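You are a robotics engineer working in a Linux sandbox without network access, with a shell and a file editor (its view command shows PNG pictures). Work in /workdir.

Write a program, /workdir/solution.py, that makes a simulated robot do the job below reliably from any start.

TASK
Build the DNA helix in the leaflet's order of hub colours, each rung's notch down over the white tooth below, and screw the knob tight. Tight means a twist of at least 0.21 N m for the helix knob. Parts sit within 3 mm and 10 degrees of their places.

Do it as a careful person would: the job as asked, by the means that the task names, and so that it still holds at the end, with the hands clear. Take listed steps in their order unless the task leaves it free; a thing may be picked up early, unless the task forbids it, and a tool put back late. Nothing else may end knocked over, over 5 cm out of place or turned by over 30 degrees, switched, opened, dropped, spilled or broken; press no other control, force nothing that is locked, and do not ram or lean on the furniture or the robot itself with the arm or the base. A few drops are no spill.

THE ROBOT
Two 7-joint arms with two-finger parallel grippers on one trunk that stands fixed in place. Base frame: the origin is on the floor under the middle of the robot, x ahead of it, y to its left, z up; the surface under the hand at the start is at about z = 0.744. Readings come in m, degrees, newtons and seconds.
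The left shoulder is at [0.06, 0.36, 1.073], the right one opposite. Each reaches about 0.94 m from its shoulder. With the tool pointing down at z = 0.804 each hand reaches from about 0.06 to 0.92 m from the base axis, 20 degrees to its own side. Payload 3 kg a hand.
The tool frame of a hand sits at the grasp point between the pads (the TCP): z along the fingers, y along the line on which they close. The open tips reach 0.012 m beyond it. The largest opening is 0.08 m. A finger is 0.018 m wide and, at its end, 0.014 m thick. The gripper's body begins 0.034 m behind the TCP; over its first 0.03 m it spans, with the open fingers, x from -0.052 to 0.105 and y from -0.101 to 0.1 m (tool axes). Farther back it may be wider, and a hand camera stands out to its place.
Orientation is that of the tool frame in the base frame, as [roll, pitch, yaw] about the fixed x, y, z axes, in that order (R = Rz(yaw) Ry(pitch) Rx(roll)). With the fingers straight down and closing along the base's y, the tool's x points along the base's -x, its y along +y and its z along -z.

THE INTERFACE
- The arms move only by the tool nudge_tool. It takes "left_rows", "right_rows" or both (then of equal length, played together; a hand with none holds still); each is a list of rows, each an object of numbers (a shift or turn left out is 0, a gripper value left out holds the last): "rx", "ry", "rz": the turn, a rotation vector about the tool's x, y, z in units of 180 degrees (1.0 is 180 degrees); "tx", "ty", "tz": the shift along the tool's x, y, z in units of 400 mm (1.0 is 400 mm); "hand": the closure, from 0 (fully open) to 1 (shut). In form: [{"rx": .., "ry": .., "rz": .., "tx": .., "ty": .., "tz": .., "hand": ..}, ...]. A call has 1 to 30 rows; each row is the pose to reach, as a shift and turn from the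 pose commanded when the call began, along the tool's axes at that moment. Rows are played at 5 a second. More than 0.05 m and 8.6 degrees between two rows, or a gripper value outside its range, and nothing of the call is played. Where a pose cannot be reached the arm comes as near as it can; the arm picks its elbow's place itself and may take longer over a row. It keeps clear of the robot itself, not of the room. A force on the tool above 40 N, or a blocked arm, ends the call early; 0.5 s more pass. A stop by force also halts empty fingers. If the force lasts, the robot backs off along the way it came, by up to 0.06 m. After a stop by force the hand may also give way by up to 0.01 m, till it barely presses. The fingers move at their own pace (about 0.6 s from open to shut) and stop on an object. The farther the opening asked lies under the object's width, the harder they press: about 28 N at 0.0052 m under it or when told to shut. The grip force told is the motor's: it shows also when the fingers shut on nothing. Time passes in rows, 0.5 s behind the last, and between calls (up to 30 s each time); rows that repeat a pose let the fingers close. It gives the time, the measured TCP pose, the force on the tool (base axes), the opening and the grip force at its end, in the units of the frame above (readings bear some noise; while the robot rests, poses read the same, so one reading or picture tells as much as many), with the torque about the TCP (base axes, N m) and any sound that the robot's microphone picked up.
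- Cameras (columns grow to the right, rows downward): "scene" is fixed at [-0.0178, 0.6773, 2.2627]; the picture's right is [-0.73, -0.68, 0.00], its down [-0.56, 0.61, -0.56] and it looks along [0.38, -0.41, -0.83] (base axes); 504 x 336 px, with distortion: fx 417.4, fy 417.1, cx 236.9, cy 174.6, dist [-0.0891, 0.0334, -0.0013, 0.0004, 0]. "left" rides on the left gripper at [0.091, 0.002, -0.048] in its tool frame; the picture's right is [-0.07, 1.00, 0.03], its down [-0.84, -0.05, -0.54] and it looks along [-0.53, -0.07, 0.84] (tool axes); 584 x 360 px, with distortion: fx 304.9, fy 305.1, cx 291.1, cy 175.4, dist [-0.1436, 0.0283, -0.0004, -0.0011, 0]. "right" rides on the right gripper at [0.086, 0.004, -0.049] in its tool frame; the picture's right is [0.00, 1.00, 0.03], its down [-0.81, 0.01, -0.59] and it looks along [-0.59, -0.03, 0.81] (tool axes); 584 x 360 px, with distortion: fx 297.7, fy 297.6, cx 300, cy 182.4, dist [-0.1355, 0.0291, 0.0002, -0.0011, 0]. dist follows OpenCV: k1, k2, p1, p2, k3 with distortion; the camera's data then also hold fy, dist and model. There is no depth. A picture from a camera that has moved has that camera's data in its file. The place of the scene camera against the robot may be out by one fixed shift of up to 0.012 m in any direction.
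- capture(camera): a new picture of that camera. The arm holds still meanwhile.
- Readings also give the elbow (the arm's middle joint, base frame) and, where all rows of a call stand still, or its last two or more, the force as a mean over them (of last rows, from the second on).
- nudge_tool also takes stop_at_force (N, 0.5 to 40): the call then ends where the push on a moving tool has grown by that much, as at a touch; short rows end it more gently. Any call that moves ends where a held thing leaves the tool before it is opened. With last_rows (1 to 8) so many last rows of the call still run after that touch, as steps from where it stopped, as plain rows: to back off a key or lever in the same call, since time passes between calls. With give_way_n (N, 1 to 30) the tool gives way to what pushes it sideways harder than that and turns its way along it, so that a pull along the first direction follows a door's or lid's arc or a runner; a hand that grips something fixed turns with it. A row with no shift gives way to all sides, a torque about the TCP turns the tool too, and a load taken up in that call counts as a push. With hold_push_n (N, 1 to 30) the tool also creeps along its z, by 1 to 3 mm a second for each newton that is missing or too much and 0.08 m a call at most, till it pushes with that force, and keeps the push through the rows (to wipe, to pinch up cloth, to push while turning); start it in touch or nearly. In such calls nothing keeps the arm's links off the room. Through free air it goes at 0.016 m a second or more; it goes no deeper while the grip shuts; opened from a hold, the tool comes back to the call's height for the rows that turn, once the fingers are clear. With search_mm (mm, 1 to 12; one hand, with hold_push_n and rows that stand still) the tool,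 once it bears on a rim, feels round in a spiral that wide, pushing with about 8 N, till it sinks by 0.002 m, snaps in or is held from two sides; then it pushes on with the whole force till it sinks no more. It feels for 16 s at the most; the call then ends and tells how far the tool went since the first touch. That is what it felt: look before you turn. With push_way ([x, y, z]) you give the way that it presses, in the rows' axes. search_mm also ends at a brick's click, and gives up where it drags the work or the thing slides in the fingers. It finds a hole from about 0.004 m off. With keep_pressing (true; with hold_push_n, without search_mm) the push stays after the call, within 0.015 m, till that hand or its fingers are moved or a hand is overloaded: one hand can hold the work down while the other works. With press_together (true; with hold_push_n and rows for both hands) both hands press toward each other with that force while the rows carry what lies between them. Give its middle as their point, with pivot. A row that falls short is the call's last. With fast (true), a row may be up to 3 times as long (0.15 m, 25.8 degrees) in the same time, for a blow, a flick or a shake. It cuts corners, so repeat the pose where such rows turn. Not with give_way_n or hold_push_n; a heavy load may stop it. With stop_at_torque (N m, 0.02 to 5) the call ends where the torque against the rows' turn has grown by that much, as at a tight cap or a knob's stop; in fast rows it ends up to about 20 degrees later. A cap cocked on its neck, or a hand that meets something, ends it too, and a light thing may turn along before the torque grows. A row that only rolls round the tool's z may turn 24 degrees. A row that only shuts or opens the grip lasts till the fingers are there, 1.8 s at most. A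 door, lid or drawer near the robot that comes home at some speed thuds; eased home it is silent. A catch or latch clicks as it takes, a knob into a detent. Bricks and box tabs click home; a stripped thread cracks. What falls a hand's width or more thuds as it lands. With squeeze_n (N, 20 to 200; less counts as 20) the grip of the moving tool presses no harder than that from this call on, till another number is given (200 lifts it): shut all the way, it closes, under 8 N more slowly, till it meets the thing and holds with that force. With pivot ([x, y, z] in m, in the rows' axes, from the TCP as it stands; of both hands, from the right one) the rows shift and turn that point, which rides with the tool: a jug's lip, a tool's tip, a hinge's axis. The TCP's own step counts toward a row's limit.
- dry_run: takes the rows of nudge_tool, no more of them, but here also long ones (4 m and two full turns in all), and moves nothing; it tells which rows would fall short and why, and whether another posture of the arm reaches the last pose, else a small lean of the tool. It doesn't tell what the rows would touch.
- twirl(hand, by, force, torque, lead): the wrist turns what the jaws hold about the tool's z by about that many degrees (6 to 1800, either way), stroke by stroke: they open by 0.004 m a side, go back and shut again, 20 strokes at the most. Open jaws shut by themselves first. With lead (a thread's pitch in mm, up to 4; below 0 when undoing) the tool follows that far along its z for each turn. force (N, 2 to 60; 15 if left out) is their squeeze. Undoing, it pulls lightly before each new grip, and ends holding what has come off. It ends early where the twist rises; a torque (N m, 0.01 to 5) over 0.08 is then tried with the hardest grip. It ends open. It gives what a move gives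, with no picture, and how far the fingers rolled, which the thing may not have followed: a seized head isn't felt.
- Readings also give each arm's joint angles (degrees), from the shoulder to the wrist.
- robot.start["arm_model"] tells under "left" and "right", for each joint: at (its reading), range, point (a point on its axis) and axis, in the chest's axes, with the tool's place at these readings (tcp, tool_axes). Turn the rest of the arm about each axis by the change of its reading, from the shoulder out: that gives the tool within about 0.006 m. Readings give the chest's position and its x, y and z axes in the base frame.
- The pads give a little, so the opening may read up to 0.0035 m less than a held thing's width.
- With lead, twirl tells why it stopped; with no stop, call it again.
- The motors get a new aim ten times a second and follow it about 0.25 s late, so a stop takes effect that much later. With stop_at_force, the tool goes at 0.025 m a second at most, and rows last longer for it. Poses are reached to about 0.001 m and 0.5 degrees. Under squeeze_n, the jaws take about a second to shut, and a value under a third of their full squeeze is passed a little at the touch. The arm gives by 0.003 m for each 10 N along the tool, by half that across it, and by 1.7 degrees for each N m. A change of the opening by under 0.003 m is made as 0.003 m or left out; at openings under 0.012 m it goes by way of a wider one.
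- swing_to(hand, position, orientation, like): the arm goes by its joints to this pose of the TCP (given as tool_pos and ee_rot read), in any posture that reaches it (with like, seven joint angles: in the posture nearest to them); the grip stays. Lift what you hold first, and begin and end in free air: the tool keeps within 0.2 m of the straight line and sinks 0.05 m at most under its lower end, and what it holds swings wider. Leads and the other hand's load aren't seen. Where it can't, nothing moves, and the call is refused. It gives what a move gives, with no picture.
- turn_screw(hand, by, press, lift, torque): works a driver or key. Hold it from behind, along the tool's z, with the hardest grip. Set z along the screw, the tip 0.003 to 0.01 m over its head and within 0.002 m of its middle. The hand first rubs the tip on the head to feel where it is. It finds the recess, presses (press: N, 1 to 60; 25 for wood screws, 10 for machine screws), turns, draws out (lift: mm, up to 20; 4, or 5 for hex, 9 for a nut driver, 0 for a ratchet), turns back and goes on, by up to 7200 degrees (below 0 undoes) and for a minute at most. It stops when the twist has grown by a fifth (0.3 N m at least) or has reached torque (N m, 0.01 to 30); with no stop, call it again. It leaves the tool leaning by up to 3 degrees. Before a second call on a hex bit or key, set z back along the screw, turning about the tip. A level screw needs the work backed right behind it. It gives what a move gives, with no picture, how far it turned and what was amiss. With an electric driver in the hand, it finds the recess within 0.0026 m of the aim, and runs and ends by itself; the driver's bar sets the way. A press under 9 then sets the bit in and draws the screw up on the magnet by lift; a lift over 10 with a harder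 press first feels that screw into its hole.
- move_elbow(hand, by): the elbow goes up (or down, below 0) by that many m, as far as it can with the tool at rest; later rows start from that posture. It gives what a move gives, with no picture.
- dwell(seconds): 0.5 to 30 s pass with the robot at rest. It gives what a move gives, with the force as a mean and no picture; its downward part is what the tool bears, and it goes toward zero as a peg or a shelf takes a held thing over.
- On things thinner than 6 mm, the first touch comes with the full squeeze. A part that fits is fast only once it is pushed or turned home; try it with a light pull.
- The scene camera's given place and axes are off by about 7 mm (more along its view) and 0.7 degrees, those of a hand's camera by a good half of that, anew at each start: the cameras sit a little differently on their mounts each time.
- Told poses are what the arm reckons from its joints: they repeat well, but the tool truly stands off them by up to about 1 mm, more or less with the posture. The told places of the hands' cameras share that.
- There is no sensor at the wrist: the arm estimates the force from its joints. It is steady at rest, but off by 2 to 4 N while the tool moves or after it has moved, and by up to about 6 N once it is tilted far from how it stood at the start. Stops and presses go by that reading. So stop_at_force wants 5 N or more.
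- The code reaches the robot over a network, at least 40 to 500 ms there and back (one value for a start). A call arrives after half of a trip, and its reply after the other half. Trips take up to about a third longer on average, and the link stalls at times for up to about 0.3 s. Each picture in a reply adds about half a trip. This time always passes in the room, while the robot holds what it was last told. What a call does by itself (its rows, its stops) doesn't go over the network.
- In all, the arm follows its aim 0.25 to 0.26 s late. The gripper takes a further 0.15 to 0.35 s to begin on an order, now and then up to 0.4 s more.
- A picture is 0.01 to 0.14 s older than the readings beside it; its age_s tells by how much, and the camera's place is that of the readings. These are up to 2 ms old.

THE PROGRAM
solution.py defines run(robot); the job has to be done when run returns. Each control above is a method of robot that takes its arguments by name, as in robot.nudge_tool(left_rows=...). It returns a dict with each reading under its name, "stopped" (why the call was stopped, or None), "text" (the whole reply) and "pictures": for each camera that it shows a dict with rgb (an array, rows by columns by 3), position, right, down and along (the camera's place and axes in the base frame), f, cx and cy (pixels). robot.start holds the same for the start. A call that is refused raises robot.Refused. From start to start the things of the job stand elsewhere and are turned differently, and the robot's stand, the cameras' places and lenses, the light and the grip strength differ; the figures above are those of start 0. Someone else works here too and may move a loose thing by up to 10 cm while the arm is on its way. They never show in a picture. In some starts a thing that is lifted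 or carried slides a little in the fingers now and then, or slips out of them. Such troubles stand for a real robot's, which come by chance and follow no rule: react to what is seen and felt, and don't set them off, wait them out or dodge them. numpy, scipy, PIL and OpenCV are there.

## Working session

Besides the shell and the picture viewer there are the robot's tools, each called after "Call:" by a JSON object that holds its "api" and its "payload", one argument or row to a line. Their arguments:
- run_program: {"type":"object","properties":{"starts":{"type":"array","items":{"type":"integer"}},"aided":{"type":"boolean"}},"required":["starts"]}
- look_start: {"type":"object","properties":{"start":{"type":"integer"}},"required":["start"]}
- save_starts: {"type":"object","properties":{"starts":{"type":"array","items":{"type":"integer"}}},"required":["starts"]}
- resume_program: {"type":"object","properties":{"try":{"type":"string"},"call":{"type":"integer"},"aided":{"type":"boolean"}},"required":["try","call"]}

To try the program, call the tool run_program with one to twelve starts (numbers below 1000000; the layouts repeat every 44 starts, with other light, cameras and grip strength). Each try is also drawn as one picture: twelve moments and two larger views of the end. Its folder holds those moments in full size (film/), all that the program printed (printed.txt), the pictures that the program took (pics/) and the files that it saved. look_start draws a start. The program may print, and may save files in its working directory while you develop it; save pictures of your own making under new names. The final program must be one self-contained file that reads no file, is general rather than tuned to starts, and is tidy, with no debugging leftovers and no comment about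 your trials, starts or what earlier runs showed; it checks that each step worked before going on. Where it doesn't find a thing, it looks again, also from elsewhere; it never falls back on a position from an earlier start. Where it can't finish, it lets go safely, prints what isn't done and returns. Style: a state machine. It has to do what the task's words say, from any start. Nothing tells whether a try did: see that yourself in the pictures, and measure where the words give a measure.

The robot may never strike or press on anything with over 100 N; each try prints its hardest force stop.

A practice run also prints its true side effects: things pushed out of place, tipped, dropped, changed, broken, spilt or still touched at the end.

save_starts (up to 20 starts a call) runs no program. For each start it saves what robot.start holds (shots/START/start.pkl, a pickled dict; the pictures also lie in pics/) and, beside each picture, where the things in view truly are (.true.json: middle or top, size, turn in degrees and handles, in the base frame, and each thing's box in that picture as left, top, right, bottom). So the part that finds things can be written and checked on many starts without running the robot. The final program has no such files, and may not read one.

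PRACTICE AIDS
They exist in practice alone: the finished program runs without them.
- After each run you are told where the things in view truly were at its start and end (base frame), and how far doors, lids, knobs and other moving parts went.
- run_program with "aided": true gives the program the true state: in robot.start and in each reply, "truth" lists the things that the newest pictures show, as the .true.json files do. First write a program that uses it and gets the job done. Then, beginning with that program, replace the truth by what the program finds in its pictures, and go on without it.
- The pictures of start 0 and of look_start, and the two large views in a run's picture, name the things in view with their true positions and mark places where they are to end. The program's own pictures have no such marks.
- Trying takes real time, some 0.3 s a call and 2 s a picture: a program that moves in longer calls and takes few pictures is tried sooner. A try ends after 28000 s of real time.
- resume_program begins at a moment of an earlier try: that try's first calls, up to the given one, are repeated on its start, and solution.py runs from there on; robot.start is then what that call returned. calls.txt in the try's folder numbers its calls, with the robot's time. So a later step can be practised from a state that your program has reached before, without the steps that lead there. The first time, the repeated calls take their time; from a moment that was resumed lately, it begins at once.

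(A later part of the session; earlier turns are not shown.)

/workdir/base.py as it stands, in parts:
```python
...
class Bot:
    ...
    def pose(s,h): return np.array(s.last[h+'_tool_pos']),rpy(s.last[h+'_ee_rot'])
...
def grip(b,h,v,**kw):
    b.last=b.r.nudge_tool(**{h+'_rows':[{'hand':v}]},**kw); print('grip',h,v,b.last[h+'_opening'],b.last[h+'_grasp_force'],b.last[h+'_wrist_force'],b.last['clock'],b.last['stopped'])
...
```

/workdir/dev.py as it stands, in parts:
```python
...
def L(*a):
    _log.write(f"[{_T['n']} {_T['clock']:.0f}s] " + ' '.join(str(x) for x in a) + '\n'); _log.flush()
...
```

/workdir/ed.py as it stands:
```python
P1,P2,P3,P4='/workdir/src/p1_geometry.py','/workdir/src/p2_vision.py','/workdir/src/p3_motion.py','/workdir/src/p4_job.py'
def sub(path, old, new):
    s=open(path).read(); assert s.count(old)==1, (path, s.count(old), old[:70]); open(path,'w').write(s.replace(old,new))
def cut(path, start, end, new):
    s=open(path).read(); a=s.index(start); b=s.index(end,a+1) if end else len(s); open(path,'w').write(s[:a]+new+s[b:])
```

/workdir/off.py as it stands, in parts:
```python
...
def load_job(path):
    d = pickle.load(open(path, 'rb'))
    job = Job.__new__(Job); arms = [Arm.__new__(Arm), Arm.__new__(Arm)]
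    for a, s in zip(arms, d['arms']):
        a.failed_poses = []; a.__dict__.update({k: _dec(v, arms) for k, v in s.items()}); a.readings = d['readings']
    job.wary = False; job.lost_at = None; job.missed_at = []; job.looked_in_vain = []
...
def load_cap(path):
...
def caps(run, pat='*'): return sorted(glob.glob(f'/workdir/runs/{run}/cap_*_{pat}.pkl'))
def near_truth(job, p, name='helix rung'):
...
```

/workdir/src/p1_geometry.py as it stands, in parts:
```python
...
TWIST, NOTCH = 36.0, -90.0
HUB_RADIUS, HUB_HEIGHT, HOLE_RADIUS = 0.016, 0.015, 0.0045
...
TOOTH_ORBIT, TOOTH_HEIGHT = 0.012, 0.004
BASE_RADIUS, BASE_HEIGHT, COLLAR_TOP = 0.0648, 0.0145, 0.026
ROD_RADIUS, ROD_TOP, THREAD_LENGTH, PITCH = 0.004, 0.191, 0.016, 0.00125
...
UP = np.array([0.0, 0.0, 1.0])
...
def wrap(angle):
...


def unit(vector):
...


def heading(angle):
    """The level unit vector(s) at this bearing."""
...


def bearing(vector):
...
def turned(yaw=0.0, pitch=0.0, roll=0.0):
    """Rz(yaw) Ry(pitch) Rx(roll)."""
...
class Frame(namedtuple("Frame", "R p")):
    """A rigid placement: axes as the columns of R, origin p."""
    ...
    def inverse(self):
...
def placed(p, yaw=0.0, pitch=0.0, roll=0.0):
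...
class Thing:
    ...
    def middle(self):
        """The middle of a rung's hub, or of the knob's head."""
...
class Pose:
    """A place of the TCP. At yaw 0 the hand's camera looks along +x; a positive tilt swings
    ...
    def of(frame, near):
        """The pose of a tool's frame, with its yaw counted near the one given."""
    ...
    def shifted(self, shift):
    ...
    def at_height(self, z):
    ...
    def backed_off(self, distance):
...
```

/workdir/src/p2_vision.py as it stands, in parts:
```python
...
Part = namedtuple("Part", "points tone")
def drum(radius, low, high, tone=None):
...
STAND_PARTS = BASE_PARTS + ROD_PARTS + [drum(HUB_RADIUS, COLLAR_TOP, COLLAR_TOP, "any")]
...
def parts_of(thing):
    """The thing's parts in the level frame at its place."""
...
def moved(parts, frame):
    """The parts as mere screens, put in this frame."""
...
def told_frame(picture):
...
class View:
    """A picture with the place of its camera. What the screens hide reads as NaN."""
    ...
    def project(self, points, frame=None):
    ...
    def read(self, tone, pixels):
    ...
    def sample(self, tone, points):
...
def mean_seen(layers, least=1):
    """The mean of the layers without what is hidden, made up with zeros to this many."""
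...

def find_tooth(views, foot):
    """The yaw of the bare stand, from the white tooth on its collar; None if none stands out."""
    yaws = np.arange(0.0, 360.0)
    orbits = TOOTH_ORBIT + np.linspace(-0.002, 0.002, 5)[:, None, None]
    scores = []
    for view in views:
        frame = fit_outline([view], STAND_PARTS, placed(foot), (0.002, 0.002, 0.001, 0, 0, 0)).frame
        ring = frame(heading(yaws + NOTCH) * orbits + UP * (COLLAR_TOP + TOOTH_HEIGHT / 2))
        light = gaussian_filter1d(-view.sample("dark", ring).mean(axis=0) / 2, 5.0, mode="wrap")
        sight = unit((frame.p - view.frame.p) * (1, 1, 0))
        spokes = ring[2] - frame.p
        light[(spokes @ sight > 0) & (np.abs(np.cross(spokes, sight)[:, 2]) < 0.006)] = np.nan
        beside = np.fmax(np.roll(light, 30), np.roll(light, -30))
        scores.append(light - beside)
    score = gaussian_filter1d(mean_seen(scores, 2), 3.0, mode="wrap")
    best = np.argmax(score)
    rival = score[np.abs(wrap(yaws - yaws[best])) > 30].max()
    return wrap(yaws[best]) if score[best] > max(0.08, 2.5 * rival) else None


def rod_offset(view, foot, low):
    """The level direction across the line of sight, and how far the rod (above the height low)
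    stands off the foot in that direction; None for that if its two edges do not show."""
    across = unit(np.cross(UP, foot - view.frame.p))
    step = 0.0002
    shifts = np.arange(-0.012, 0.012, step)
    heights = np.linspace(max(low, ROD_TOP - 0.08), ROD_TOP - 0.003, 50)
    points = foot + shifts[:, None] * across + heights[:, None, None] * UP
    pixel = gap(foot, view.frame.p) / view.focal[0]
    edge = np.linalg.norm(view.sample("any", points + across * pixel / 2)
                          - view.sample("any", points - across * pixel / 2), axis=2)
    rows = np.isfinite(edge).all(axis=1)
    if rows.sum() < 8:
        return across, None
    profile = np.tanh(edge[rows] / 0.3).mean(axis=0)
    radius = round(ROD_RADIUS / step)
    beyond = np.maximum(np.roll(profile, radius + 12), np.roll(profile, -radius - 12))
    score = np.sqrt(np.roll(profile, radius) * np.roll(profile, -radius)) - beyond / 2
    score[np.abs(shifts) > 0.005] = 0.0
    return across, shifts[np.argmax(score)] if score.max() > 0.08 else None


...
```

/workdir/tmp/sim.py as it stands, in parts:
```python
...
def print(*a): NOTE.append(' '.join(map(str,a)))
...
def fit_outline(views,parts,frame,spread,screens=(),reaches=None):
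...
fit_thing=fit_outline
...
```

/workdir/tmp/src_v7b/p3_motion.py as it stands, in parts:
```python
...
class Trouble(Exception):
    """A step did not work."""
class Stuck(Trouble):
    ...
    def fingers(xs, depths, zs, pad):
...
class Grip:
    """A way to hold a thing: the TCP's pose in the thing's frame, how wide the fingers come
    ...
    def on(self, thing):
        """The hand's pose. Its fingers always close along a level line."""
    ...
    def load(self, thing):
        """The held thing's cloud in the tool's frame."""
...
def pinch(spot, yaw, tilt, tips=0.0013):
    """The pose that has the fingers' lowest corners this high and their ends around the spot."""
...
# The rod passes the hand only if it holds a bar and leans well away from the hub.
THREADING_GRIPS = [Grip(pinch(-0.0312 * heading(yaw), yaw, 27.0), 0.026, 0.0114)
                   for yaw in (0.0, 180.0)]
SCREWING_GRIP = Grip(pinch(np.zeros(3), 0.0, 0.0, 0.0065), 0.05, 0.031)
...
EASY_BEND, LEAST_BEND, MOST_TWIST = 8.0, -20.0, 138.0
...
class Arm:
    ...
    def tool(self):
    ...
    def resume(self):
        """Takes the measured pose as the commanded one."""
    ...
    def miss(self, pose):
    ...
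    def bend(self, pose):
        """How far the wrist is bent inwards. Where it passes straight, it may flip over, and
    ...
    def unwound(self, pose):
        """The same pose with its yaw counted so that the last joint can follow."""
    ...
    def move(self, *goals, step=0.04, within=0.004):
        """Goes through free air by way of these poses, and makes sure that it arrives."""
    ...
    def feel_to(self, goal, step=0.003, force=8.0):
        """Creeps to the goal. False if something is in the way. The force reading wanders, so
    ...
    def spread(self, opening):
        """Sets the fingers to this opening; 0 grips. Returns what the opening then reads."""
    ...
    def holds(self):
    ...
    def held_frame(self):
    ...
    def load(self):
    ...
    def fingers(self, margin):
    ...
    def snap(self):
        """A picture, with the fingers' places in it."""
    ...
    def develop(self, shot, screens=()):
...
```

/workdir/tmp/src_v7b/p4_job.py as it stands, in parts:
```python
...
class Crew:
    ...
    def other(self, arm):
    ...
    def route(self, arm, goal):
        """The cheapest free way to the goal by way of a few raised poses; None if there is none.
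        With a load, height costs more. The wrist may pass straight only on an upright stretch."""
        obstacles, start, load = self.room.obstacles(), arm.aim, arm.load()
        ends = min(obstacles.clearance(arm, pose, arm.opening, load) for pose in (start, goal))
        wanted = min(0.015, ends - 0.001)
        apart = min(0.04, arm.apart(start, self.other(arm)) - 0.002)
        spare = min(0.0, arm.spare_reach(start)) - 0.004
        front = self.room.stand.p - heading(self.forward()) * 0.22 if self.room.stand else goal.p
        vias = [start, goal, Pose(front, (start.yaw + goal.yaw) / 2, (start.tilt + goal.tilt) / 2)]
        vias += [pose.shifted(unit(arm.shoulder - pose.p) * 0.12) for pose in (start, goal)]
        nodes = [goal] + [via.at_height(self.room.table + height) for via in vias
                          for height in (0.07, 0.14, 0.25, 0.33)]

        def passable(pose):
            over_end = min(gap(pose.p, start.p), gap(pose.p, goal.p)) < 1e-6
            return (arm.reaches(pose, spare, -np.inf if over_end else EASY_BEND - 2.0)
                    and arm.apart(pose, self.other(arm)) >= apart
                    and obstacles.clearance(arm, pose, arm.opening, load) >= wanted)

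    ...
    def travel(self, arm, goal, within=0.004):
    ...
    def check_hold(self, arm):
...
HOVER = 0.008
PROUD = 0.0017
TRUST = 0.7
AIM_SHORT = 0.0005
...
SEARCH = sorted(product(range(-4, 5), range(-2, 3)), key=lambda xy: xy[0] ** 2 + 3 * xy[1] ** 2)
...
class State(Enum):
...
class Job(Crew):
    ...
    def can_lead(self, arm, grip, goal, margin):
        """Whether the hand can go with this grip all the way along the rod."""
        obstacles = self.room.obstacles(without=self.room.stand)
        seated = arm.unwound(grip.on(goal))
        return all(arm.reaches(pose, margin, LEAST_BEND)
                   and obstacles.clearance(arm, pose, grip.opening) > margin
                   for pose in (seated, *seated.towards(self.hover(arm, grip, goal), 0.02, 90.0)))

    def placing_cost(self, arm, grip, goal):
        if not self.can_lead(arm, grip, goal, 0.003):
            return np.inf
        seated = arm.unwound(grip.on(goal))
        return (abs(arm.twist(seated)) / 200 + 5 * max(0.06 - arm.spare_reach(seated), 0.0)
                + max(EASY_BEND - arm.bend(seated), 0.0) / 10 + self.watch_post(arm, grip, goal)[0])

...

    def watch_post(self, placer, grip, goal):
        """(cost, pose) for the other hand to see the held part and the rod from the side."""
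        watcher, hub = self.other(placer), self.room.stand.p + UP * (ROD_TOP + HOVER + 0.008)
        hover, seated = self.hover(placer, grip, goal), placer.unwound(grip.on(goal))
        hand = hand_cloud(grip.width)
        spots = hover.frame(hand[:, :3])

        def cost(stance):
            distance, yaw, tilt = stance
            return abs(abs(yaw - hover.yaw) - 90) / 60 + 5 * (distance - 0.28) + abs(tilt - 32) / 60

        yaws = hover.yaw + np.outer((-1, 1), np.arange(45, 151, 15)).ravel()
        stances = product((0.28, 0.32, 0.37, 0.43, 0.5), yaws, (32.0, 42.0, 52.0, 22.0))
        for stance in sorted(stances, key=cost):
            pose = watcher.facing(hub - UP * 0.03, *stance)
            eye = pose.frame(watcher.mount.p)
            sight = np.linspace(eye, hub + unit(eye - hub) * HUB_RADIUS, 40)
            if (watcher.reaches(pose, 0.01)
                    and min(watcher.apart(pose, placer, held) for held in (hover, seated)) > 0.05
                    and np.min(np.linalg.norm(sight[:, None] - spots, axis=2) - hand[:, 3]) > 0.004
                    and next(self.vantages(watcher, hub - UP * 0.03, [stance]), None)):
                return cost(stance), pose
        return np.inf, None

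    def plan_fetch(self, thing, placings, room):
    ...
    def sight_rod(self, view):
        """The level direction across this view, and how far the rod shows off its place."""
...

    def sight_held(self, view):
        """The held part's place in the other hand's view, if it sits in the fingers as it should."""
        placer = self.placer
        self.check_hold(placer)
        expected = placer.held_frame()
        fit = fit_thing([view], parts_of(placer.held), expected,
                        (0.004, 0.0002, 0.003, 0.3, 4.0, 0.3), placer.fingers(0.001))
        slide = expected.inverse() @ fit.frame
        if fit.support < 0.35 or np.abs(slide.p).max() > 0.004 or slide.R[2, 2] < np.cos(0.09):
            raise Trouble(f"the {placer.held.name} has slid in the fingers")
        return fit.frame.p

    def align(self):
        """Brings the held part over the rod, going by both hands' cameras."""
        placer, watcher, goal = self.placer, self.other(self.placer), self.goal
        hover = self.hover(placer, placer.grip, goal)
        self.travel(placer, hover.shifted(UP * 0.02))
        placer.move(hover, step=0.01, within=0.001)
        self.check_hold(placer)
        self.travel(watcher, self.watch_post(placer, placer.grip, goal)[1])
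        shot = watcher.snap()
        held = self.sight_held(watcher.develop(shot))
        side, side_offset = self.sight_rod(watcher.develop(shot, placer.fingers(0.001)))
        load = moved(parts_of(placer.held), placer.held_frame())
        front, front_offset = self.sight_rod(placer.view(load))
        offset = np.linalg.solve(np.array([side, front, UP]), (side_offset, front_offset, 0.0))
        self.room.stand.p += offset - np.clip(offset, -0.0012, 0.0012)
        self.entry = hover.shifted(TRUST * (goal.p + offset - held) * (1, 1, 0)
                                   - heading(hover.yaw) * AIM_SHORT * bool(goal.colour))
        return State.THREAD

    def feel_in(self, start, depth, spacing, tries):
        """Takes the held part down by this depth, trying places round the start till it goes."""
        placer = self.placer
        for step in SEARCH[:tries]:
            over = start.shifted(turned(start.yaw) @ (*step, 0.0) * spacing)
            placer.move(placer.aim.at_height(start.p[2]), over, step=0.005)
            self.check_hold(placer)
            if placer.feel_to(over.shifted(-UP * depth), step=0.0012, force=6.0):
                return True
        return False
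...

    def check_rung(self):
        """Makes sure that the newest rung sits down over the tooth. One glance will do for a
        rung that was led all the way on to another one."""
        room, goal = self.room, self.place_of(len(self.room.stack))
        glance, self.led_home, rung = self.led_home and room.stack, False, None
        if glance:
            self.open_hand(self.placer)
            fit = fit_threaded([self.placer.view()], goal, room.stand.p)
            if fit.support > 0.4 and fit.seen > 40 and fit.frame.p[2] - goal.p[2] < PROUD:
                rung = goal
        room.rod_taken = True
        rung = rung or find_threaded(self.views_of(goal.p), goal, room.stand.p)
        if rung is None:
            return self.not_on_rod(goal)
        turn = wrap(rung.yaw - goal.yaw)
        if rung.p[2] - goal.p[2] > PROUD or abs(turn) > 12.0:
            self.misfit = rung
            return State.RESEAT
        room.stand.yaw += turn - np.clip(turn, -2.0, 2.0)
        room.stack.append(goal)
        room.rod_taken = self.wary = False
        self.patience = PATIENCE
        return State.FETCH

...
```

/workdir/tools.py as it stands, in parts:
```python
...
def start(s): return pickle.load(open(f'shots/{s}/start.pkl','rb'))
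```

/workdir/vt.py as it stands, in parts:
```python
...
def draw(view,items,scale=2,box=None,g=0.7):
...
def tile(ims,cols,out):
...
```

```bash
cd /workdir && cat > tmp/t9.py <<'E'
exec(open('/workdir/off.py').read())
runs={}
for r in sorted(os.listdir('/workdir/runs')):
    if '_start' in r and len(caps(r,'measure_stand*'))>=4: runs[int(r.split('start')[1].split('_')[0])]=r
D=[]
for s,r in runs.items():
    fs=caps(r,'measure_stand*'); end=sorted(glob.glob(f'/workdir/runs/{r}/st_*_fetch.pkl'))
    if not end: continue
    e=int(os.path.basename(end[0])[3:7]); fs=[f for f in fs if e-28<int(os.path.basename(f)[4:8])<=e][-6:]
    try: L=[load_cap(f) for f in fs]; job=load_job(end[0])
    except Exception: continue
    t=near_truth(L[-1][0],job.room.stand.p,'helix stand') if L else None
    if t and not job.room.stack: D.append((r,[(a.cast,tuple(told_frame(sh[0])@a.fix),sh[0],[p.points for p in sh[1]]) for j,a,sh in L],job.room.stand.p,t['yaw']))
pickle.dump(D,open('/workdir/tmp/teeth.pkl','wb')); print(len(D))
E
python tmp/t9.py; cat > tmp/t10.py <<'E'
exec(open('/workdir/off.py').read())
D=sorted(pickle.load(open('/workdir/tmp/teeth.pkl','rb')),key=lambda d:wrap(d[3]+NOTCH))
def V(d): return [View(p,Frame(*f),c,[Part(x,None) for x in s]) for c,f,p,s in d[1]]
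if __name__=='__main__':
  ims=[];E=[]
  for d in D:
    vs=V(d); y=find_tooth(vs,d[2]); e=wrap(y-d[3]); E.append((round(wrap(d[3]+NOTCH)),round(float(e),1)))
    if abs(e)>=3 and len(ims)<30:
        for v in (vs+vs)[:6]:
            fr=fit_outline([v], STAND_PARTS, placed(d[2]), (0.002, 0.002, 0.001, 0, 0, 0)).frame
            u=v.project(d[2]+UP*COLLAR_TOP); ims.append(draw(v,[(fr,STAND_PARTS[2:],())],4,(u[0]-30,u[1]-25,u[0]+30,u[1]+25),g=1))
  print(E,np.std([e[1] for e in E])); tile(ims,6,'/workdir/tmp/t10.png')
E
python tmp/t10.py
```

```text
33
[(-178, 0.0), (-177, 1.0), (-174, 1.0), (-165, -1.0), (-161, 0.0), (-156, 1.0), (-156, 1.0), (-138, -1.0), (-138, -1.0), (-138, -1.0), (-120, 0.0), (-101, 0.0), (-95, -2.0), (-87, 0.0), (-87, -2.0), (-81, -2.0), (-61, -3.0), (-2, -3.0), (-2, -4.0), (-1, -4.0), (3, -3.0), (7, -4.0), (7, 1.0), (11, -5.0), (11, -3.0), (29, 6.0), (29, 7.0), (73, -1.0), (82, 2.0), (105, 0.0), (164, 1.0), (176, 1.0), (178, 0.0)] 2.535695578360246
```

View /workdir/tmp/t10.png

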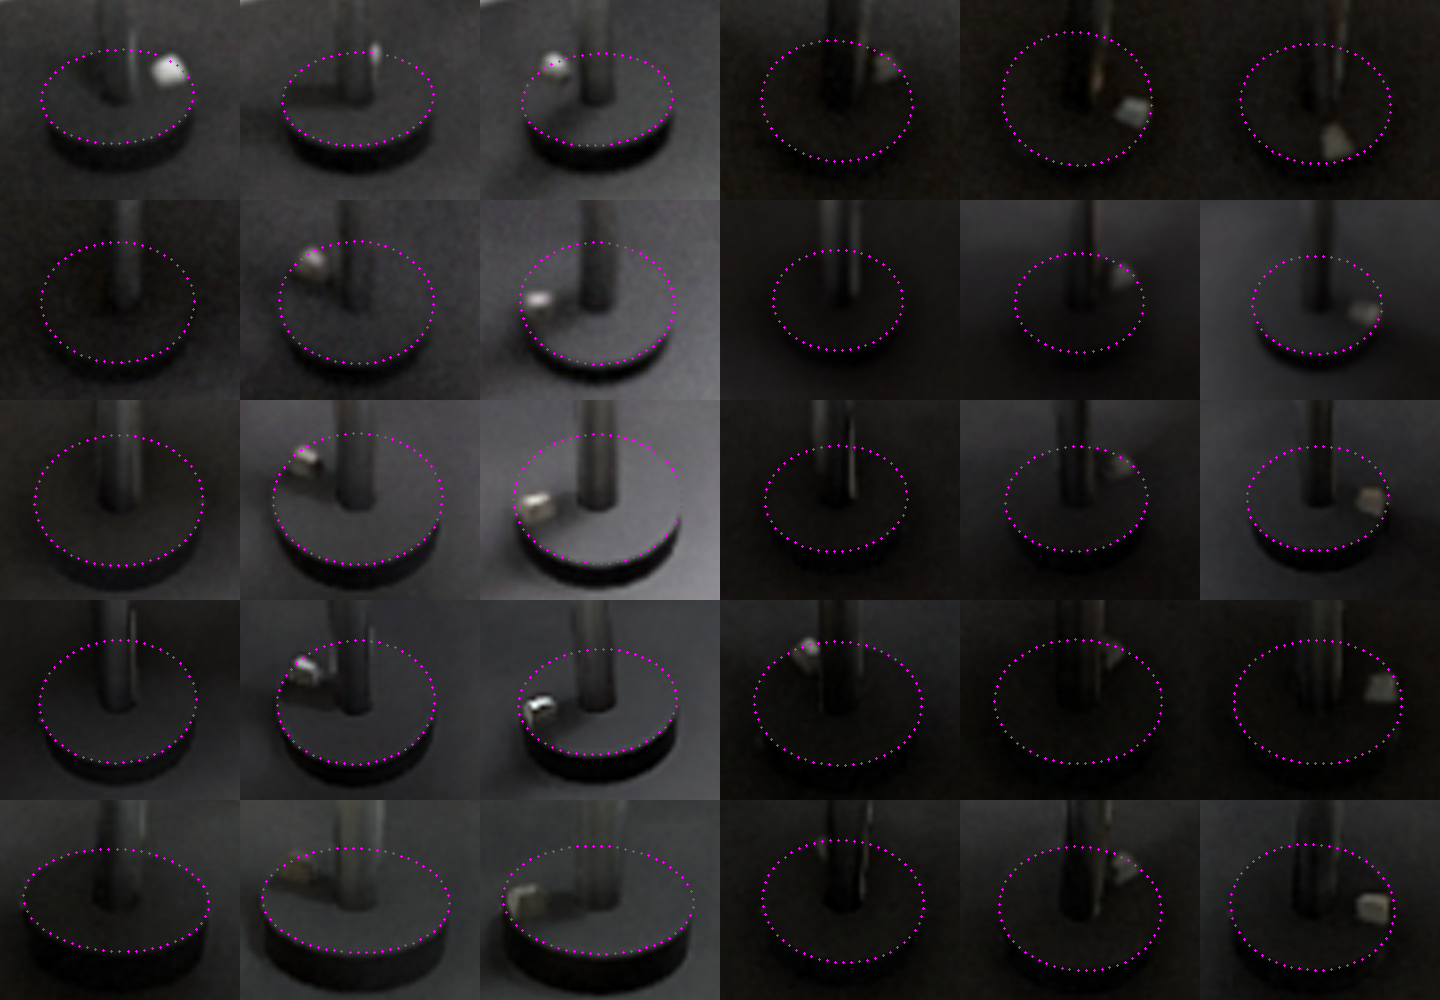

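```bash
cd /workdir && cat > tmp/t11.py <<'E'
__name__='x'; exec(open('/workdir/tmp/t10.py').read())
FR=[[ (v,fit_outline([v], STAND_PARTS, placed(d[2]), (0.002, 0.002, 0.001, 0, 0, 0)).frame) for v in V(d)] for d in D] if 0 else None
yaws=np.arange(0.,360.); orbits = TOOTH_ORBIT + np.linspace(-0.002, 0.002, 5)[:, None, None]
RES={}
for d in D:
  vs=V(d); coarse=find_tooth(vs,d[2]); frs=[fit_outline([v], STAND_PARTS, placed(d[2]), (0.002, 0.002, 0.001, 0, 0, 0)).frame for v in vs]
  for h,win,clear in product((.002,.0026,.0032),(22,28),(.006,.008)):
    est=[]
    for view,frame in zip(vs,frs):
        near=coarse+np.arange(-win,win+1.)
        ring=frame(heading(near+NOTCH)*orbits+UP*(COLLAR_TOP+h))
        light=-view.sample('dark',ring).mean(axis=0)/2
        sight = unit((frame.p - view.frame.p) * (1, 1, 0)); spokes = ring[2] - frame.p
        hid=(spokes @ sight > 0) & (np.abs(np.cross(spokes, sight)[:, 2]) < clear)
        if hid[win]: continue
        w=np.clip(light-(light.max()+np.median(-view.sample('dark',frame(heading(yaws)*orbits+UP*(COLLAR_TOP+h)))/2))/2,0,None)
        est.append(((w*near).sum()/w.sum(),w.max(),abs(spokes[win]@sight)/.012))
    e=np.array(est)
    for name,wt in (('eq',np.ones(len(e))),('con',e[:,1]),('geo',e[:,1]*(.4+e[:,2]**2))):
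        RES.setdefault((h,win,clear,name),[]).append(wrap(np.average(e[:,0],weights=wt)-d[3]))
    RES.setdefault((h,win,clear,'med'),[]).append(wrap(np.median(e[:,0])-d[3]))
for k,v in sorted(RES.items(),key=lambda kv:np.mean(np.square(kv[1])))[:12]: print(k,np.round([np.mean(v),np.std(v),np.abs(v).max()],2))
k=(.002,22,.008,'med'); print(k,np.std(RES[k]))
E
python tmp/t11.py; cat tmp/sim0.txt tmp/sim1.txt | grep -v ^ok | cut -c1-230; cat tmp/sim?.txt | wc -l
```

```text
(0.002, 22, 0.006, 'con') [-0.48  2.11  5.85]
(0.002, 28, 0.006, 'con') [-0.49  2.12  5.94]
(0.002, 22, 0.006, 'geo') [-0.52  2.2   5.8 ]
(0.002, 28, 0.006, 'geo') [-0.53  2.2   5.88]
(0.002, 22, 0.008, 'con') [-0.31  2.3   5.86]
(0.002, 28, 0.008, 'con') [-0.34  2.32  5.94]
(0.002, 22, 0.008, 'geo') [-0.32  2.39  6.27]
(0.002, 28, 0.008, 'geo') [-0.34  2.4   6.27]
(0.002, 22, 0.006, 'eq') [-0.56  2.37  6.23]
(0.002, 28, 0.006, 'eq') [-0.57  2.39  6.43]
(0.0026, 22, 0.006, 'geo') [-0.72  2.47  7.66]
(0.0026, 28, 0.006, 'geo') [-0.73  2.48  7.86]
(0.002, 22, 0.008, 'med') 3.0439503180944114
16
```

```bash
cd /workdir && cat > tmp/t11.py <<'E'
__name__='x'; exec(open('/workdir/tmp/t10.py').read())
yaws=np.arange(0.,360.)
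RES={}
for d in D:
  vs=V(d); coarse=find_tooth(vs,d[2]); F={'fit':[fit_outline([v], STAND_PARTS, placed(d[2]), (0.002, 0.002, 0.001, 0, 0, 0)).frame for v in vs],'none':[placed(d[2])]*6,
   'tight':[fit_outline([v], STAND_PARTS, placed(d[2]), (0.0003, 0.0003, 0.0003, 0, 0, 0),reaches=(2,1.5,1.5)).frame for v in vs],
   'rod':[fit_outline([v], [drum(ROD_RADIUS,COLLAR_TOP,.07,'any'),STAND_PARTS[2]], placed(d[2]), (0.0005, 0.0005, 0.0003, 0, 0, 0),reaches=(2,1.5,1.5)).frame for v in vs]}
  for fk,h,r in product(F,(0.0005,.0012,.002,.0028),(.002,.004)):
    est=[]; win=24; clear=.006; orbits = TOOTH_ORBIT + np.linspace(-r, r, 5)[:, None, None]
    for view,frame in zip(vs,F[fk]):
        near=coarse+np.arange(-win,win+1.)
        ring=frame(heading(near+NOTCH)*orbits+UP*(COLLAR_TOP+h))
        light=-view.sample('dark',ring).mean(axis=0)/2
        sight = unit((frame.p - view.frame.p) * (1, 1, 0)); spokes = ring[2] - frame.p
        hid=(spokes @ sight > 0) & (np.abs(np.cross(spokes, sight)[:, 2]) < clear)
        if hid[win]: continue
        w=np.clip(light-(light.max()+np.median(-view.sample('dark',frame(heading(yaws)*orbits+UP*(COLLAR_TOP+h)))/2))/2,0,None)
        est.append(((w*near).sum()/w.sum(),w.max(),(spokes[win]@sight)/.012))
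    e=np.array(est)
    if (fk,h,r)==('fit',.002,.002) and abs(wrap(coarse-d[3]))>3: print(d[0],[(round(float(wrap(a-d[3]))),round(float(b),1),round(float(c),1)) for a,b,c in e])
    RES.setdefault((fk,h,r),[]).append(wrap(np.average(e[:,0],weights=e[:,1])-d[3]))
for k,v in sorted(RES.items(),key=lambda kv:np.mean(np.square(kv[1])))[:12]: print(k,np.round([np.mean(v),np.std(v),np.abs(v).max()],2))
E
python tmp/t11.py
```

```text
035_start125 [(-6, 0.2, 0.7), (-7, 0.2, -0.3), (-6, 0.3, 0.5), (3, 0.2, -0.4)]
034_start29 [(-4, 0.4, 0.6), (-8, 0.4, -0.3), (-7, 0.5, 0.9), (-3, 0.6, 0.1)]
034_start28 [(-5, 0.4, 0.8), (-7, 0.4, -0.1), (-6, 0.6, 0.7), (0, 0.5, -0.2)]
025_start7 [(-6, 0.2, 0.6), (-7, 0.1, -0.3), (-2, 0.4, 0.8), (3, 0.4, -0.1)]
021_start25 [(6, 0.3, 0.8), (0, 0.1, 0.1), (5, 0.1, -0.8), (4, 0.2, 0.6), (1, 0.3, 0.5)]
033_start113 [(6, 0.3, 0.1), (5, 0.2, -0.8), (6, 0.2, 0.7), (8, 0.1, 0.5)]
('fit', 0.0005, 0.002) [nan nan nan]
('fit', 0.0005, 0.004) [nan nan nan]
('fit', 0.0012, 0.002) [-0.04  2.17  5.88]
('fit', 0.0012, 0.004) [nan nan nan]
('fit', 0.002, 0.002) [-0.48  2.11  5.88]
('fit', 0.002, 0.004) [nan nan nan]
('fit', 0.0028, 0.002) [-0.85  2.72  8.71]
('fit', 0.0028, 0.004) [nan nan nan]
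('none', 0.0005, 0.002) [nan nan nan]
('none', 0.0005, 0.004) [nan nan nan]
('none', 0.0012, 0.002) [-0.67  3.3  12.86]
('none', 0.0012, 0.004) [nan nan nan]/workdir/tmp/t11.py:18: RuntimeWarning: invalid value encountered in scalar divide
  est.append(((w*near).sum()/w.sum(),w.max(),(spokes[win]@sight)/.012))
```

```bash
cd /workdir && cat > tmp/t11.py <<'E'
__name__='x'; exec(open('/workdir/tmp/t10.py').read())
yaws=np.arange(0.,360.)
RES={}; SH={}
for d in D:
  vs=V(d)
  for R in (.016,.017,.018):
   STAND_PARTS[2]=drum(R,COLLAR_TOP,COLLAR_TOP,'any')
   coarse=find_tooth(vs,d[2]); RES.setdefault((R,'coarse'),[]).append(wrap(coarse-d[3]))
   fits=[fit_outline([v], STAND_PARTS, placed(d[2]), (0.002, 0.002, 0.001, 0, 0, 0)) for v in vs]
   SH.setdefault(R,[]).extend([(f.support,1000*(f.frame.p-d[2])@unit((d[2]-v.frame.p)*(1,1,0)),1000*(f.frame.p-d[2])[2]) for f,v in zip(fits,vs)])
   for h,o in product((.0012,.002),(.012,.013)):
    est=[]; win=24; clear=.006; orbits = o + np.linspace(-.002, .002, 5)[:, None, None]
    for view,f in zip(vs,fits):
        near=coarse+np.arange(-win,win+1.); frame=f.frame
        ring=frame(heading(near+NOTCH)*orbits+UP*(COLLAR_TOP+h))
        light=-view.sample('dark',ring).mean(axis=0)/2
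        sight = unit((frame.p - view.frame.p) * (1, 1, 0)); spokes = ring[2] - frame.p
        hid=(spokes @ sight > 0) & (np.abs(np.cross(spokes, sight)[:, 2]) < clear)
        w=np.clip(light-(light.max()+np.median(-view.sample('dark',frame(heading(yaws)*orbits+UP*(COLLAR_TOP+h)))/2))/2,0,None)
        if hid[win] or not w.sum()>0: continue
        est.append(((w*near).sum()/w.sum(),w.max(),(spokes[win]@sight)/.012))
    e=np.array(est)
    RES.setdefault((R,h,o),[]).append(wrap(np.average(e[:,0],weights=e[:,1])-d[3]))
for k,v in RES.items(): print(k,np.round([np.mean(v),np.std(v),np.abs(v).max()],2))
for k,v in SH.items(): print(k,np.mean(v,axis=0).round(3))
E
python tmp/t11.py
```

```text
(0.016, 'coarse') [-0.55  2.54  7.  ]
(0.016, 0.0012, 0.012) [-0.04  2.17  5.88]
(0.016, 0.0012, 0.013) [0.12 2.05 5.23]
(0.016, 0.002, 0.012) [-0.48  2.11  5.88]
(0.016, 0.002, 0.013) [-0.31  1.79  5.48]
(0.017, 'coarse') [-0.64  2.53  6.  ]
(0.017, 0.0012, 0.012) [-0.09  2.16  6.07]
(0.017, 0.0012, 0.013) [0.09 2.01 4.97]
(0.017, 0.002, 0.012) [-0.53  2.17  5.74]
(0.017, 0.002, 0.013) [-0.35  1.83  5.32]
(0.018, 'coarse') [-0.7   2.69  7.  ]
(0.018, 0.0012, 0.012) [-0.21  2.33  7.33]
(0.018, 0.0012, 0.013) [-0.06  2.25  7.75]
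(0.018, 0.002, 0.012) [-0.64  2.22  5.81]
(0.018, 0.002, 0.013) [-0.47  1.91  5.42]
0.016 [ 0.794  0.628 -0.747]
0.017 [ 0.796  0.641 -0.675]
0.018 [ 0.761  0.619 -0.629]
```

```bash
cd /workdir && sed -i 's/for R in (.016,.017,.018):/for R in (.016,):/; s/product((.0012,.002),(.012,.013))/product((.0016,.0022,.0028),(.013,.0138,.0146))/' tmp/t11.py && python - <<'E'
s=open('/workdir/tmp/t11.py').read()
s=s.replace("    e=np.array(est)\n","    e=np.array(est)\n    if (h,o)==(.0022,.0138): print(round(wrap(d[3]+NOTCH)),round(wrap(np.average(e[:,0],weights=e[:,1])-d[3])),end=' | ')\n")
open('/workdir/tmp/t11.py','w').write(s)
E
python tmp/t11.py
```

```text
-178 0 | -177 1 | -174 1 | -165 -1 | -161 0 | -156 0 | -156 1 | -138 0 | -138 -1 | -138 0 | -120 -1 | -101 0 | -95 -1 | -87 1 | -87 -1 | -81 -1 | -61 -2 | -2 -2 | -2 -3 | -1 -4 | 3 -1 | 7 -3 | 7 0 | 11 0 | 11 1 | 29 1 | 29 6 | 73 0 | 82 0 | 105 0 | 164 0 | 176 2 | 178 0 | (0.016, 'coarse') [-0.55  2.54  7.  ]
(0.016, 0.0016, 0.013) [-0.1   1.8   4.71]
(0.016, 0.0016, 0.0138) [0.06 1.64 3.84]
(0.016, 0.0016, 0.0146) [0.26 1.58 3.35]
(0.016, 0.0022, 0.013) [-0.41  1.88  6.13]
(0.016, 0.0022, 0.0138) [-0.27  1.63  5.58]
(0.016, 0.0022, 0.0146) [-0.06  1.42  5.17]
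(0.016, 0.0028, 0.013) [-0.69  2.43  8.18]
(0.016, 0.0028, 0.0138) [-0.56  2.25  7.7 ]
(0.016, 0.0028, 0.0146) [-0.35  2.13  7.53]
0.016 [ 0.794  0.628 -0.747]
```

```bash
cd /workdir && python - <<'E'
import sys; sys.path.insert(0,'/workdir')
from ed import *
cut(P2,'def find_tooth(views, foot):','def rod_offset(','''def find_tooth(views, foot):
    """The yaw of the bare stand, from the white tooth on its collar; None if none stands out.
    All views find it together; then those in which the rod does not hide it tell its middle."""
    yaws = np.arange(0.0, 360.0)
    orbits = np.linspace(TOOTH_ORBIT, HUB_RADIUS, 5)[:, None, None]
    lights, hidden = [], []
    for view in views:
        frame = fit_outline([view], STAND_PARTS, placed(foot), (0.002, 0.002, 0.001, 0, 0, 0)).frame
        ring = frame(heading(yaws + NOTCH) * orbits + UP * (COLLAR_TOP + 0.45 * TOOTH_HEIGHT))
        lights.append(-view.sample("dark", ring).mean(axis=0) / 2)
        hidden.append(np.abs(wrap(yaws + NOTCH - bearing(frame.p - view.frame.p))) < 30.0)
    smooth = np.where(hidden, np.nan, gaussian_filter1d(lights, 5.0, mode="wrap"))
    beside = np.fmax(np.roll(smooth, 30, axis=1), np.roll(smooth, -30, axis=1))
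    score = gaussian_filter1d(mean_seen(smooth - beside, 2), 3.0, mode="wrap")
    best = np.argmax(score)
    aside = wrap(yaws - yaws[best])
    if score[best] <= max(0.06, 2.0 * score[np.abs(aside) > 30].max()):
        return None
    lights = np.array(lights)[np.isfinite(smooth[:, best])]
    shine = np.nan_to_num(lights - np.nanmedian(lights, axis=1)[:, None]) * (np.abs(aside) < 25)
    weights = np.clip(shine - shine.max(axis=1)[:, None] / 2, 0.0, None).sum(axis=0)
    return wrap(yaws[best] + weights @ aside / max(weights.sum(), 1e-6))


''')
E
cat ed.py | head -20; cat > tmp/t12.py <<'E'
__name__='x'; exec(open('/workdir/tmp/t10.py').read())
src=open('/workdir/src/p2_vision.py').read(); src=src[src.index('def find_tooth'):src.index('def rod_offset')]
M=[]; exec(src.replace("    if score[best] <=","    M.append((score[best],score[best]/score[np.abs(aside) > 30].max(),wrap(best-d[3])))\n    if score[best] <="))
E=[]
for d in D: E.append(wrap(find_tooth(V(d),d[2])-d[3]))
print(np.round(E),np.std(E),np.sort(np.abs(M),axis=0)[:4].round(2),np.std(np.array(M)[:,2]))
E
python tmp/t12.py
```

```text
P1,P2,P3,P4='/workdir/src/p1_geometry.py','/workdir/src/p2_vision.py','/workdir/src/p3_motion.py','/workdir/src/p4_job.py'
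def sub(path, old, new):
    s=open(path).read(); assert s.count(old)==1, (path, s.count(old), old[:70]); open(path,'w').write(s.replace(old,new))
def cut(path, start, end, new):
    s=open(path).read(); a=s.index(start); b=s.index(end,a+1) if end else len(s); open(path,'w').write(s[:a]+new+s[b:])
[ 0.  0.  0. -1. -0.  0.  1.  1.  1.  1. -1.  1.  0.  2. -0.  1. -1. -1. -2. -2.  1. -1. -0.  1.  2.  2.  3. -2. -0. -1.  0.  2. -0.] 1.2093415126093752 [[ 0.27  9.37  0.  ]
 [ 0.31 10.05  0.  ]
 [ 0.33 10.89  0.  ]
 [ 0.34 13.18  0.  ]] 2.041353914315066
```

```bash
cd /workdir && sleep 560; cat tmp/sim0.txt tmp/sim1.txt | grep -v ^ok | cut -c1-230; cat tmp/sim?.txt | wc -l
```

```text
ODD 30 0 False [ 0.67 -0.04] 1 300 [0.013, 0.056] [('fetch', 1, 'l', 37, 68), ('thread', 0)] 4  {'ALIGN: no free way for the right hand': 8} 12
ODD 40 0 True [ 0.56 -0.11] 10 499 [-0.016, 0.058] [('thread', 0, 'l', 96, -93), ('thread', 6)] 4  {} 15
ODD 2 1 False [ 0.69 -0.1 ] 8 534 [0.006, 0.048] [('fetch', 4, 'r', 37, -70), ('thread', 6)] 4  {'FETCH: the red rung could not be gripped where it lay': 9} 27
ODD 10 1 False [ 0.55 -0.16] 3 327 [0.001, 0.043] [('fetch', 3, 'r', 42, -68), ('fetch', 3)] 4  {'ALIGN: no free way for the right hand': 8} 11
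ODD 12 1 False [ 0.82 -0.07] 10 475 [0.017, 0.041] [('thread', 0, 'r', 50, 26), ('thread', 0)] 4  {'FETCH: no hand can bring the knob down the rod': 9} 12
ODD 24 1 True [ 0.76 -0.28] 10 452 [-0.014, 0.052] [('check_rung', 5, 'r', 100, 85), ('thread', 6)] 4  {} 12
ODD 32 1 True [ 0.67 -0.03] 10 496 [-0.008, 0.051] [('check_rung', 5, 'l', 96, -75), ('thread', 1)] 4  {} 14
ODD 34 1 False [ 0.51 -0.07] 7 514 [-0.002, 0.056] [('give_up', 7, 'r', 41, -71), ('thread', 4)] 4  {'ALIGN: no free way for the left hand': 8} 17
ODD 36 1 True [ 0.72 -0.02] 10 500 [-0.005, 0.047] [('check_rung', 6, 'r', 95, 66), ('thread', 4)] 4  {} 16
ODD 42 1 False [ 0.8  -0.05] 10 442 [0.012, 0.055] [('measure_stand', 0, 'l', 69, -35), ('align', 3)] 4  {'FETCH: no hand can bring the knob down the rod': 9} 11
ODD 6 2 True [ 0.82 -0.14] 10 509 [-0.006, 0.047] [('thread', 10, 'r', 88, -1), ('thread', 2)] 4  {} 14
ODD 21 0 True [ 0.63 -0.  ] 10 494 [-0.009, 0.051] [('check_rung', 1, 'l', 100, -100), ('thread', 8)] 4  {} 18
ODD 23 0 True [0.73 0.06] 10 525 [-0.006, 0.046] [('thread', 10, 'r', 88, 43), ('thread', 5)] 4  {} 34
ODD 39 0 True [ 0.62 -0.04] 10 500 [-0.008, 0.046] [('check_rung', 3, 'r', 105, 122), ('fetch', 6)] 4  {} 14
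ODD 1 1 False [0.8  0.01] 10 489 [0.01, 0.054] [('measure_stand', 0, 'r', 66, 31), ('thread', 6)] 4  {'FETCH: no hand can bring the knob down the rod': 9} 13
ODD 11 1 False [ 0.52 -0.05] 5 445 [0.003, 0.058] [('fetch', 0, 'r', 43, -69), ('thread', 4)] 4  {'ALIGN: no free way for the right hand': 8} 13
ODD 19 1 False [0.61 0.08] 5 466 [0.001, 0.041] [('fetch', 5, 'l', 27, 77), ('align', 5)] 4  {'ALIGN: no free way for the left hand': 8} 13
ODD 23 1 False [0.79 0.02] 3 334 [0.014, 0.045] [('measure_stand', 0, 'r', 65, 31), ('thread', 0)] 4  {'FETCH: the yellow rung could not be gripped where it lay': 9} 65
ODD 27 1 False [ 0.82 -0.22] 3 193 [0.015, 0.05] [('measure_stand', 0, 'l', 47, 28), ('thread', 2)] 4  {'FETCH: no hand can bring the yellow rung down the rod': 9} 5
ODD 29 1 False [ 0.64 -0.17] 7 450 [-0.001, 0.045] [('align', 5, 'l', 41, 63), ('align', 3)] 4  {'FETCH: the blue rung could not be gripped where it lay': 9} 42
ODD 31 1 False [ 0.78 -0.  ] 10 449 [0.011, 0.05] [('fetch', 6, 'r', 58, 38), ('thread', 5)] 4  {'FETCH: no hand can bring the knob down the rod': 9} 11
100
```

```bash
cd /workdir && sleep 575; cat tmp/sim?.txt | wc -l
```

```text
121
```

```bash
cd /workdir && pkill -f sim.py; cat tmp/sim0.txt tmp/sim1.txt | grep -v ^ok | grep " 2 False" | cut -c1-200; python - <<'E'
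import sys; sys.path.insert(0,'/workdir')
from ed import *
# C: routes
sub(P4,'''        vias += [pose.shifted(unit(arm.shoulder - pose.p) * 0.12) for pose in (start, goal)]
''','''        for end in (start, goal):
            vias += [end.shifted(unit(arm.shoulder - end.p) * 0.12), replace(end, tilt=0.0)]
''')
sub(P4,'''                + max(EASY_BEND - arm.bend(seated), 0.0) / 10 + self.watch_post(arm, grip, goal)[0])''',
'''                + max(EASY_BEND - arm.bend(seated), 0.0) / 10 + watching)''')
sub(P4,'''        seated = arm.unwound(grip.on(goal))
        return (abs(''','''        seated = arm.unwound(grip.on(goal))
        watching, _ = next(self.watch_posts(arm, grip, goal), (np.inf, None))
        return (abs(''')
sub(P4,'''    def watch_post(self, placer, grip, goal):
        """(cost, pose) for the other hand to see the held part and the rod from the side."""''',
'''    def watch_posts(self, placer, grip, goal):
        """Yields (cost, pose) for the other hand to see the held part and the rod from the side."""''')
sub(P4,'''                return cost(stance), pose
        return np.inf, None
''','''                yield cost(stance), pose
''')
cut(P4,'    def sight_held(self, view):','    def check_rung(self):','''    def sight_held(self, view):
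        """The held part's frame in the other hand's view, if it still sits well in the fingers."""
        placer = self.placer
        self.check_hold(placer)
        expected = placer.held_frame()
        fit = fit_thing([view], parts_of(placer.held), expected,
                        (0.004, 0.0002, 0.003, 0.3, 4.0, 0.3), placer.fingers(0.001))
        slide = expected.inverse() @ fit.frame
        if fit.support < 0.35 or np.abs(slide.p).max() > 0.004 or slide.R[2, 2] < np.cos(0.09):
            raise Trouble(f"the {placer.held.name} has slid in the fingers")
        return fit.frame

    def levelled(self, pose, held):
        """The pose, tilted about the hub so that a rung that has tipped in the fingers comes
        level. A cocked rung jams on the rod."""
        placer, sag = self.placer, np.degrees(held.R[:, 2] @ heading(pose.yaw))
        if abs(sag) < 1.6 or not self.goal.colour:
            return pose
        local = Pose.of(held.inverse() @ placer.tool(), placer.grip.local.yaw)
        placer.grip = replace(placer.grip, local=local)
        hub = local.frame.inverse()(UP * HUB_HEIGHT / 2)
        level = replace(pose, tilt=max(pose.tilt + sag, THREADING_TILT - 2.5))
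        return level.shifted(pose.frame(hub) - level.frame(hub))

    def align(self):
        """Brings the held part over the rod, going by both hands' cameras."""
        placer, watcher, goal = self.placer, self.other(self.placer), self.goal
        hover = self.hover(placer, placer.grip, goal)
        self.travel(placer, hover.shifted(UP * 0.02))
        placer.move(hover, step=0.01, within=0.001)
        self.check_hold(placer)
        posts = islice(self.watch_posts(placer, placer.grip, goal), 12)
        vantage = next((pose for _, pose in posts if self.route(watcher, pose)), None)
        if vantage is None:
            raise Trouble(f"the {watcher.side} hand gets no view of the rod")
        self.travel(watcher, vantage)
        shot = watcher.snap()
        held = self.sight_held(watcher.develop(shot))
        side, side_offset = self.sight_rod(watcher.develop(shot, placer.fingers(0.001)))
        load = moved(parts_of(placer.held), placer.held_frame())
        front, front_offset = self.sight_rod(placer.view(load))
        offset = np.linalg.solve(np.array([side, front, UP]), (side_offset, front_offset, 0.0))
        self.room.stand.p += offset - np.clip(offset, -0.0012, 0.0012)
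        entry = self.levelled(hover, held).shifted(
            TRUST * (goal.p + offset - held.p) - heading(hover.yaw) * AIM_SHORT * bool(goal.colour))
        self.entry = entry.at_height(self.hover(placer, placer.grip, goal).p[2])
        return State.THREAD

    def feel_in(self, start, depth, spacing, tries):
        """Takes the held part down by this depth, trying places round the start till it goes.
        The knob may meet its thread a little sooner."""
        placer = self.placer
        for step in SEARCH[:tries]:
            over = start.shifted(turned(start.yaw) @ (*step, 0.0) * spacing)
            placer.move(placer.aim.at_height(start.p[2]), over, step=0.005)
            self.check_hold(placer)
            if (placer.feel_to(over.shifted(-UP * depth), step=0.0012, force=6.0)
                    or not self.goal.colour and start.p[2] - placer.aim.p[2] > depth - 0.004):
                return True
        return False

    def thread(self):
        """Feels for the rod's tip with the held part, leads the part down, and lets go. A rung
        also has to pass the shoulder under the rod's thread."""
        placer, goal = self.placer, self.goal
        if not self.feel_in(self.entry, HOVER + 0.007, 0.0015, 33):
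            self.stand_measured = False
            raise Trouble(f"the {goal.name} did not go on to the rod")
        placer.move(self.levelled(placer.aim, self.sight_held(self.other(placer).view())))
        if goal.colour and self.feel_in(placer.aim.shifted(UP * (0.01 - THREAD_LENGTH)),
                                        0.008, 0.001, 11):
            sink = goal.p[2] - placer.held_frame().p[2]
            seated = replace(placer.aim, p=placer.tool().p + UP * sink)
            placer.feel_to(seated.shifted(UP * 0.008), step=0.005)
            placer.feel_to(seated, step=0.001, force=6.0)
            self.led_home = placer.holds() and placer.miss(seated) < 0.002
        placer.spread(placer.grip.opening)
        placer.held = placer.grip = None
        placer.move(placer.aim.backed_off(0.075), step=0.012, within=0.02)
        placer.resume()
        return State.CHECK_RUNG if goal.colour else State.CHECK_KNOB

''')
sub(P3,'''THREADING_GRIPS = [Grip(pinch(-0.0312 * heading(yaw), yaw, 27.0), 0.026, 0.0114)
''','''THREADING_TILT = 27.0
THREADING_GRIPS = [Grip(pinch(-0.0312 * heading(yaw), yaw, THREADING_TILT), 0.026, 0.0114)
''')
# D: yaw
sub(P4,'''        if rung.p[2] - goal.p[2] > PROUD or abs(turn) > 12.0:
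            self.misfit = rung
            return State.RESEAT
        room.stand.yaw += turn - np.clip(turn, -2.0, 2.0)
''','''        allowed = 3 * ASKEW if self.came_from in (State.RESEAT, State.SURVEY) else ASKEW
        if rung.p[2] - goal.p[2] > PROUD or abs(turn) > allowed:
            self.misfit = rung
            return State.RESEAT
        room.stand.yaw += turn - np.clip(turn, -ASKEW, ASKEW)
''')
sub(P4,'PROUD = 0.0017\n','PROUD, ASKEW = 0.0017, 3.5\n')
E
grep -n "came_from" src/p4_job.py
```

```text
ODD 22 2 False [ 0.82 -0.11] 10 471 [0.014, 0.048] [('thread', 1, 'l', 31, 24), ('thread', 4)] 4  {'FETCH: no hand can bring the knob down the rod': 9} 12
ODD 38 2 False [ 0.81 -0.02] 10 507 [0.011, 0.05] [('fetch', 1, 'r', 59, 51), ('thread', 8)] 4  {'FETCH: no hand can bring the knob down the rod': 9} 14
326:        self.order = self.placer = self.goal = self.entry = self.misfit = self.came_from = None
341:            self.came_from, state = state, following
816:        allowed = 3 * ASKEW if self.came_from in (State.RESEAT, State.SURVEY) else ASKEW
828:        if self.came_from not in (State.SURVEY, State.MEASURE_STAND):
```

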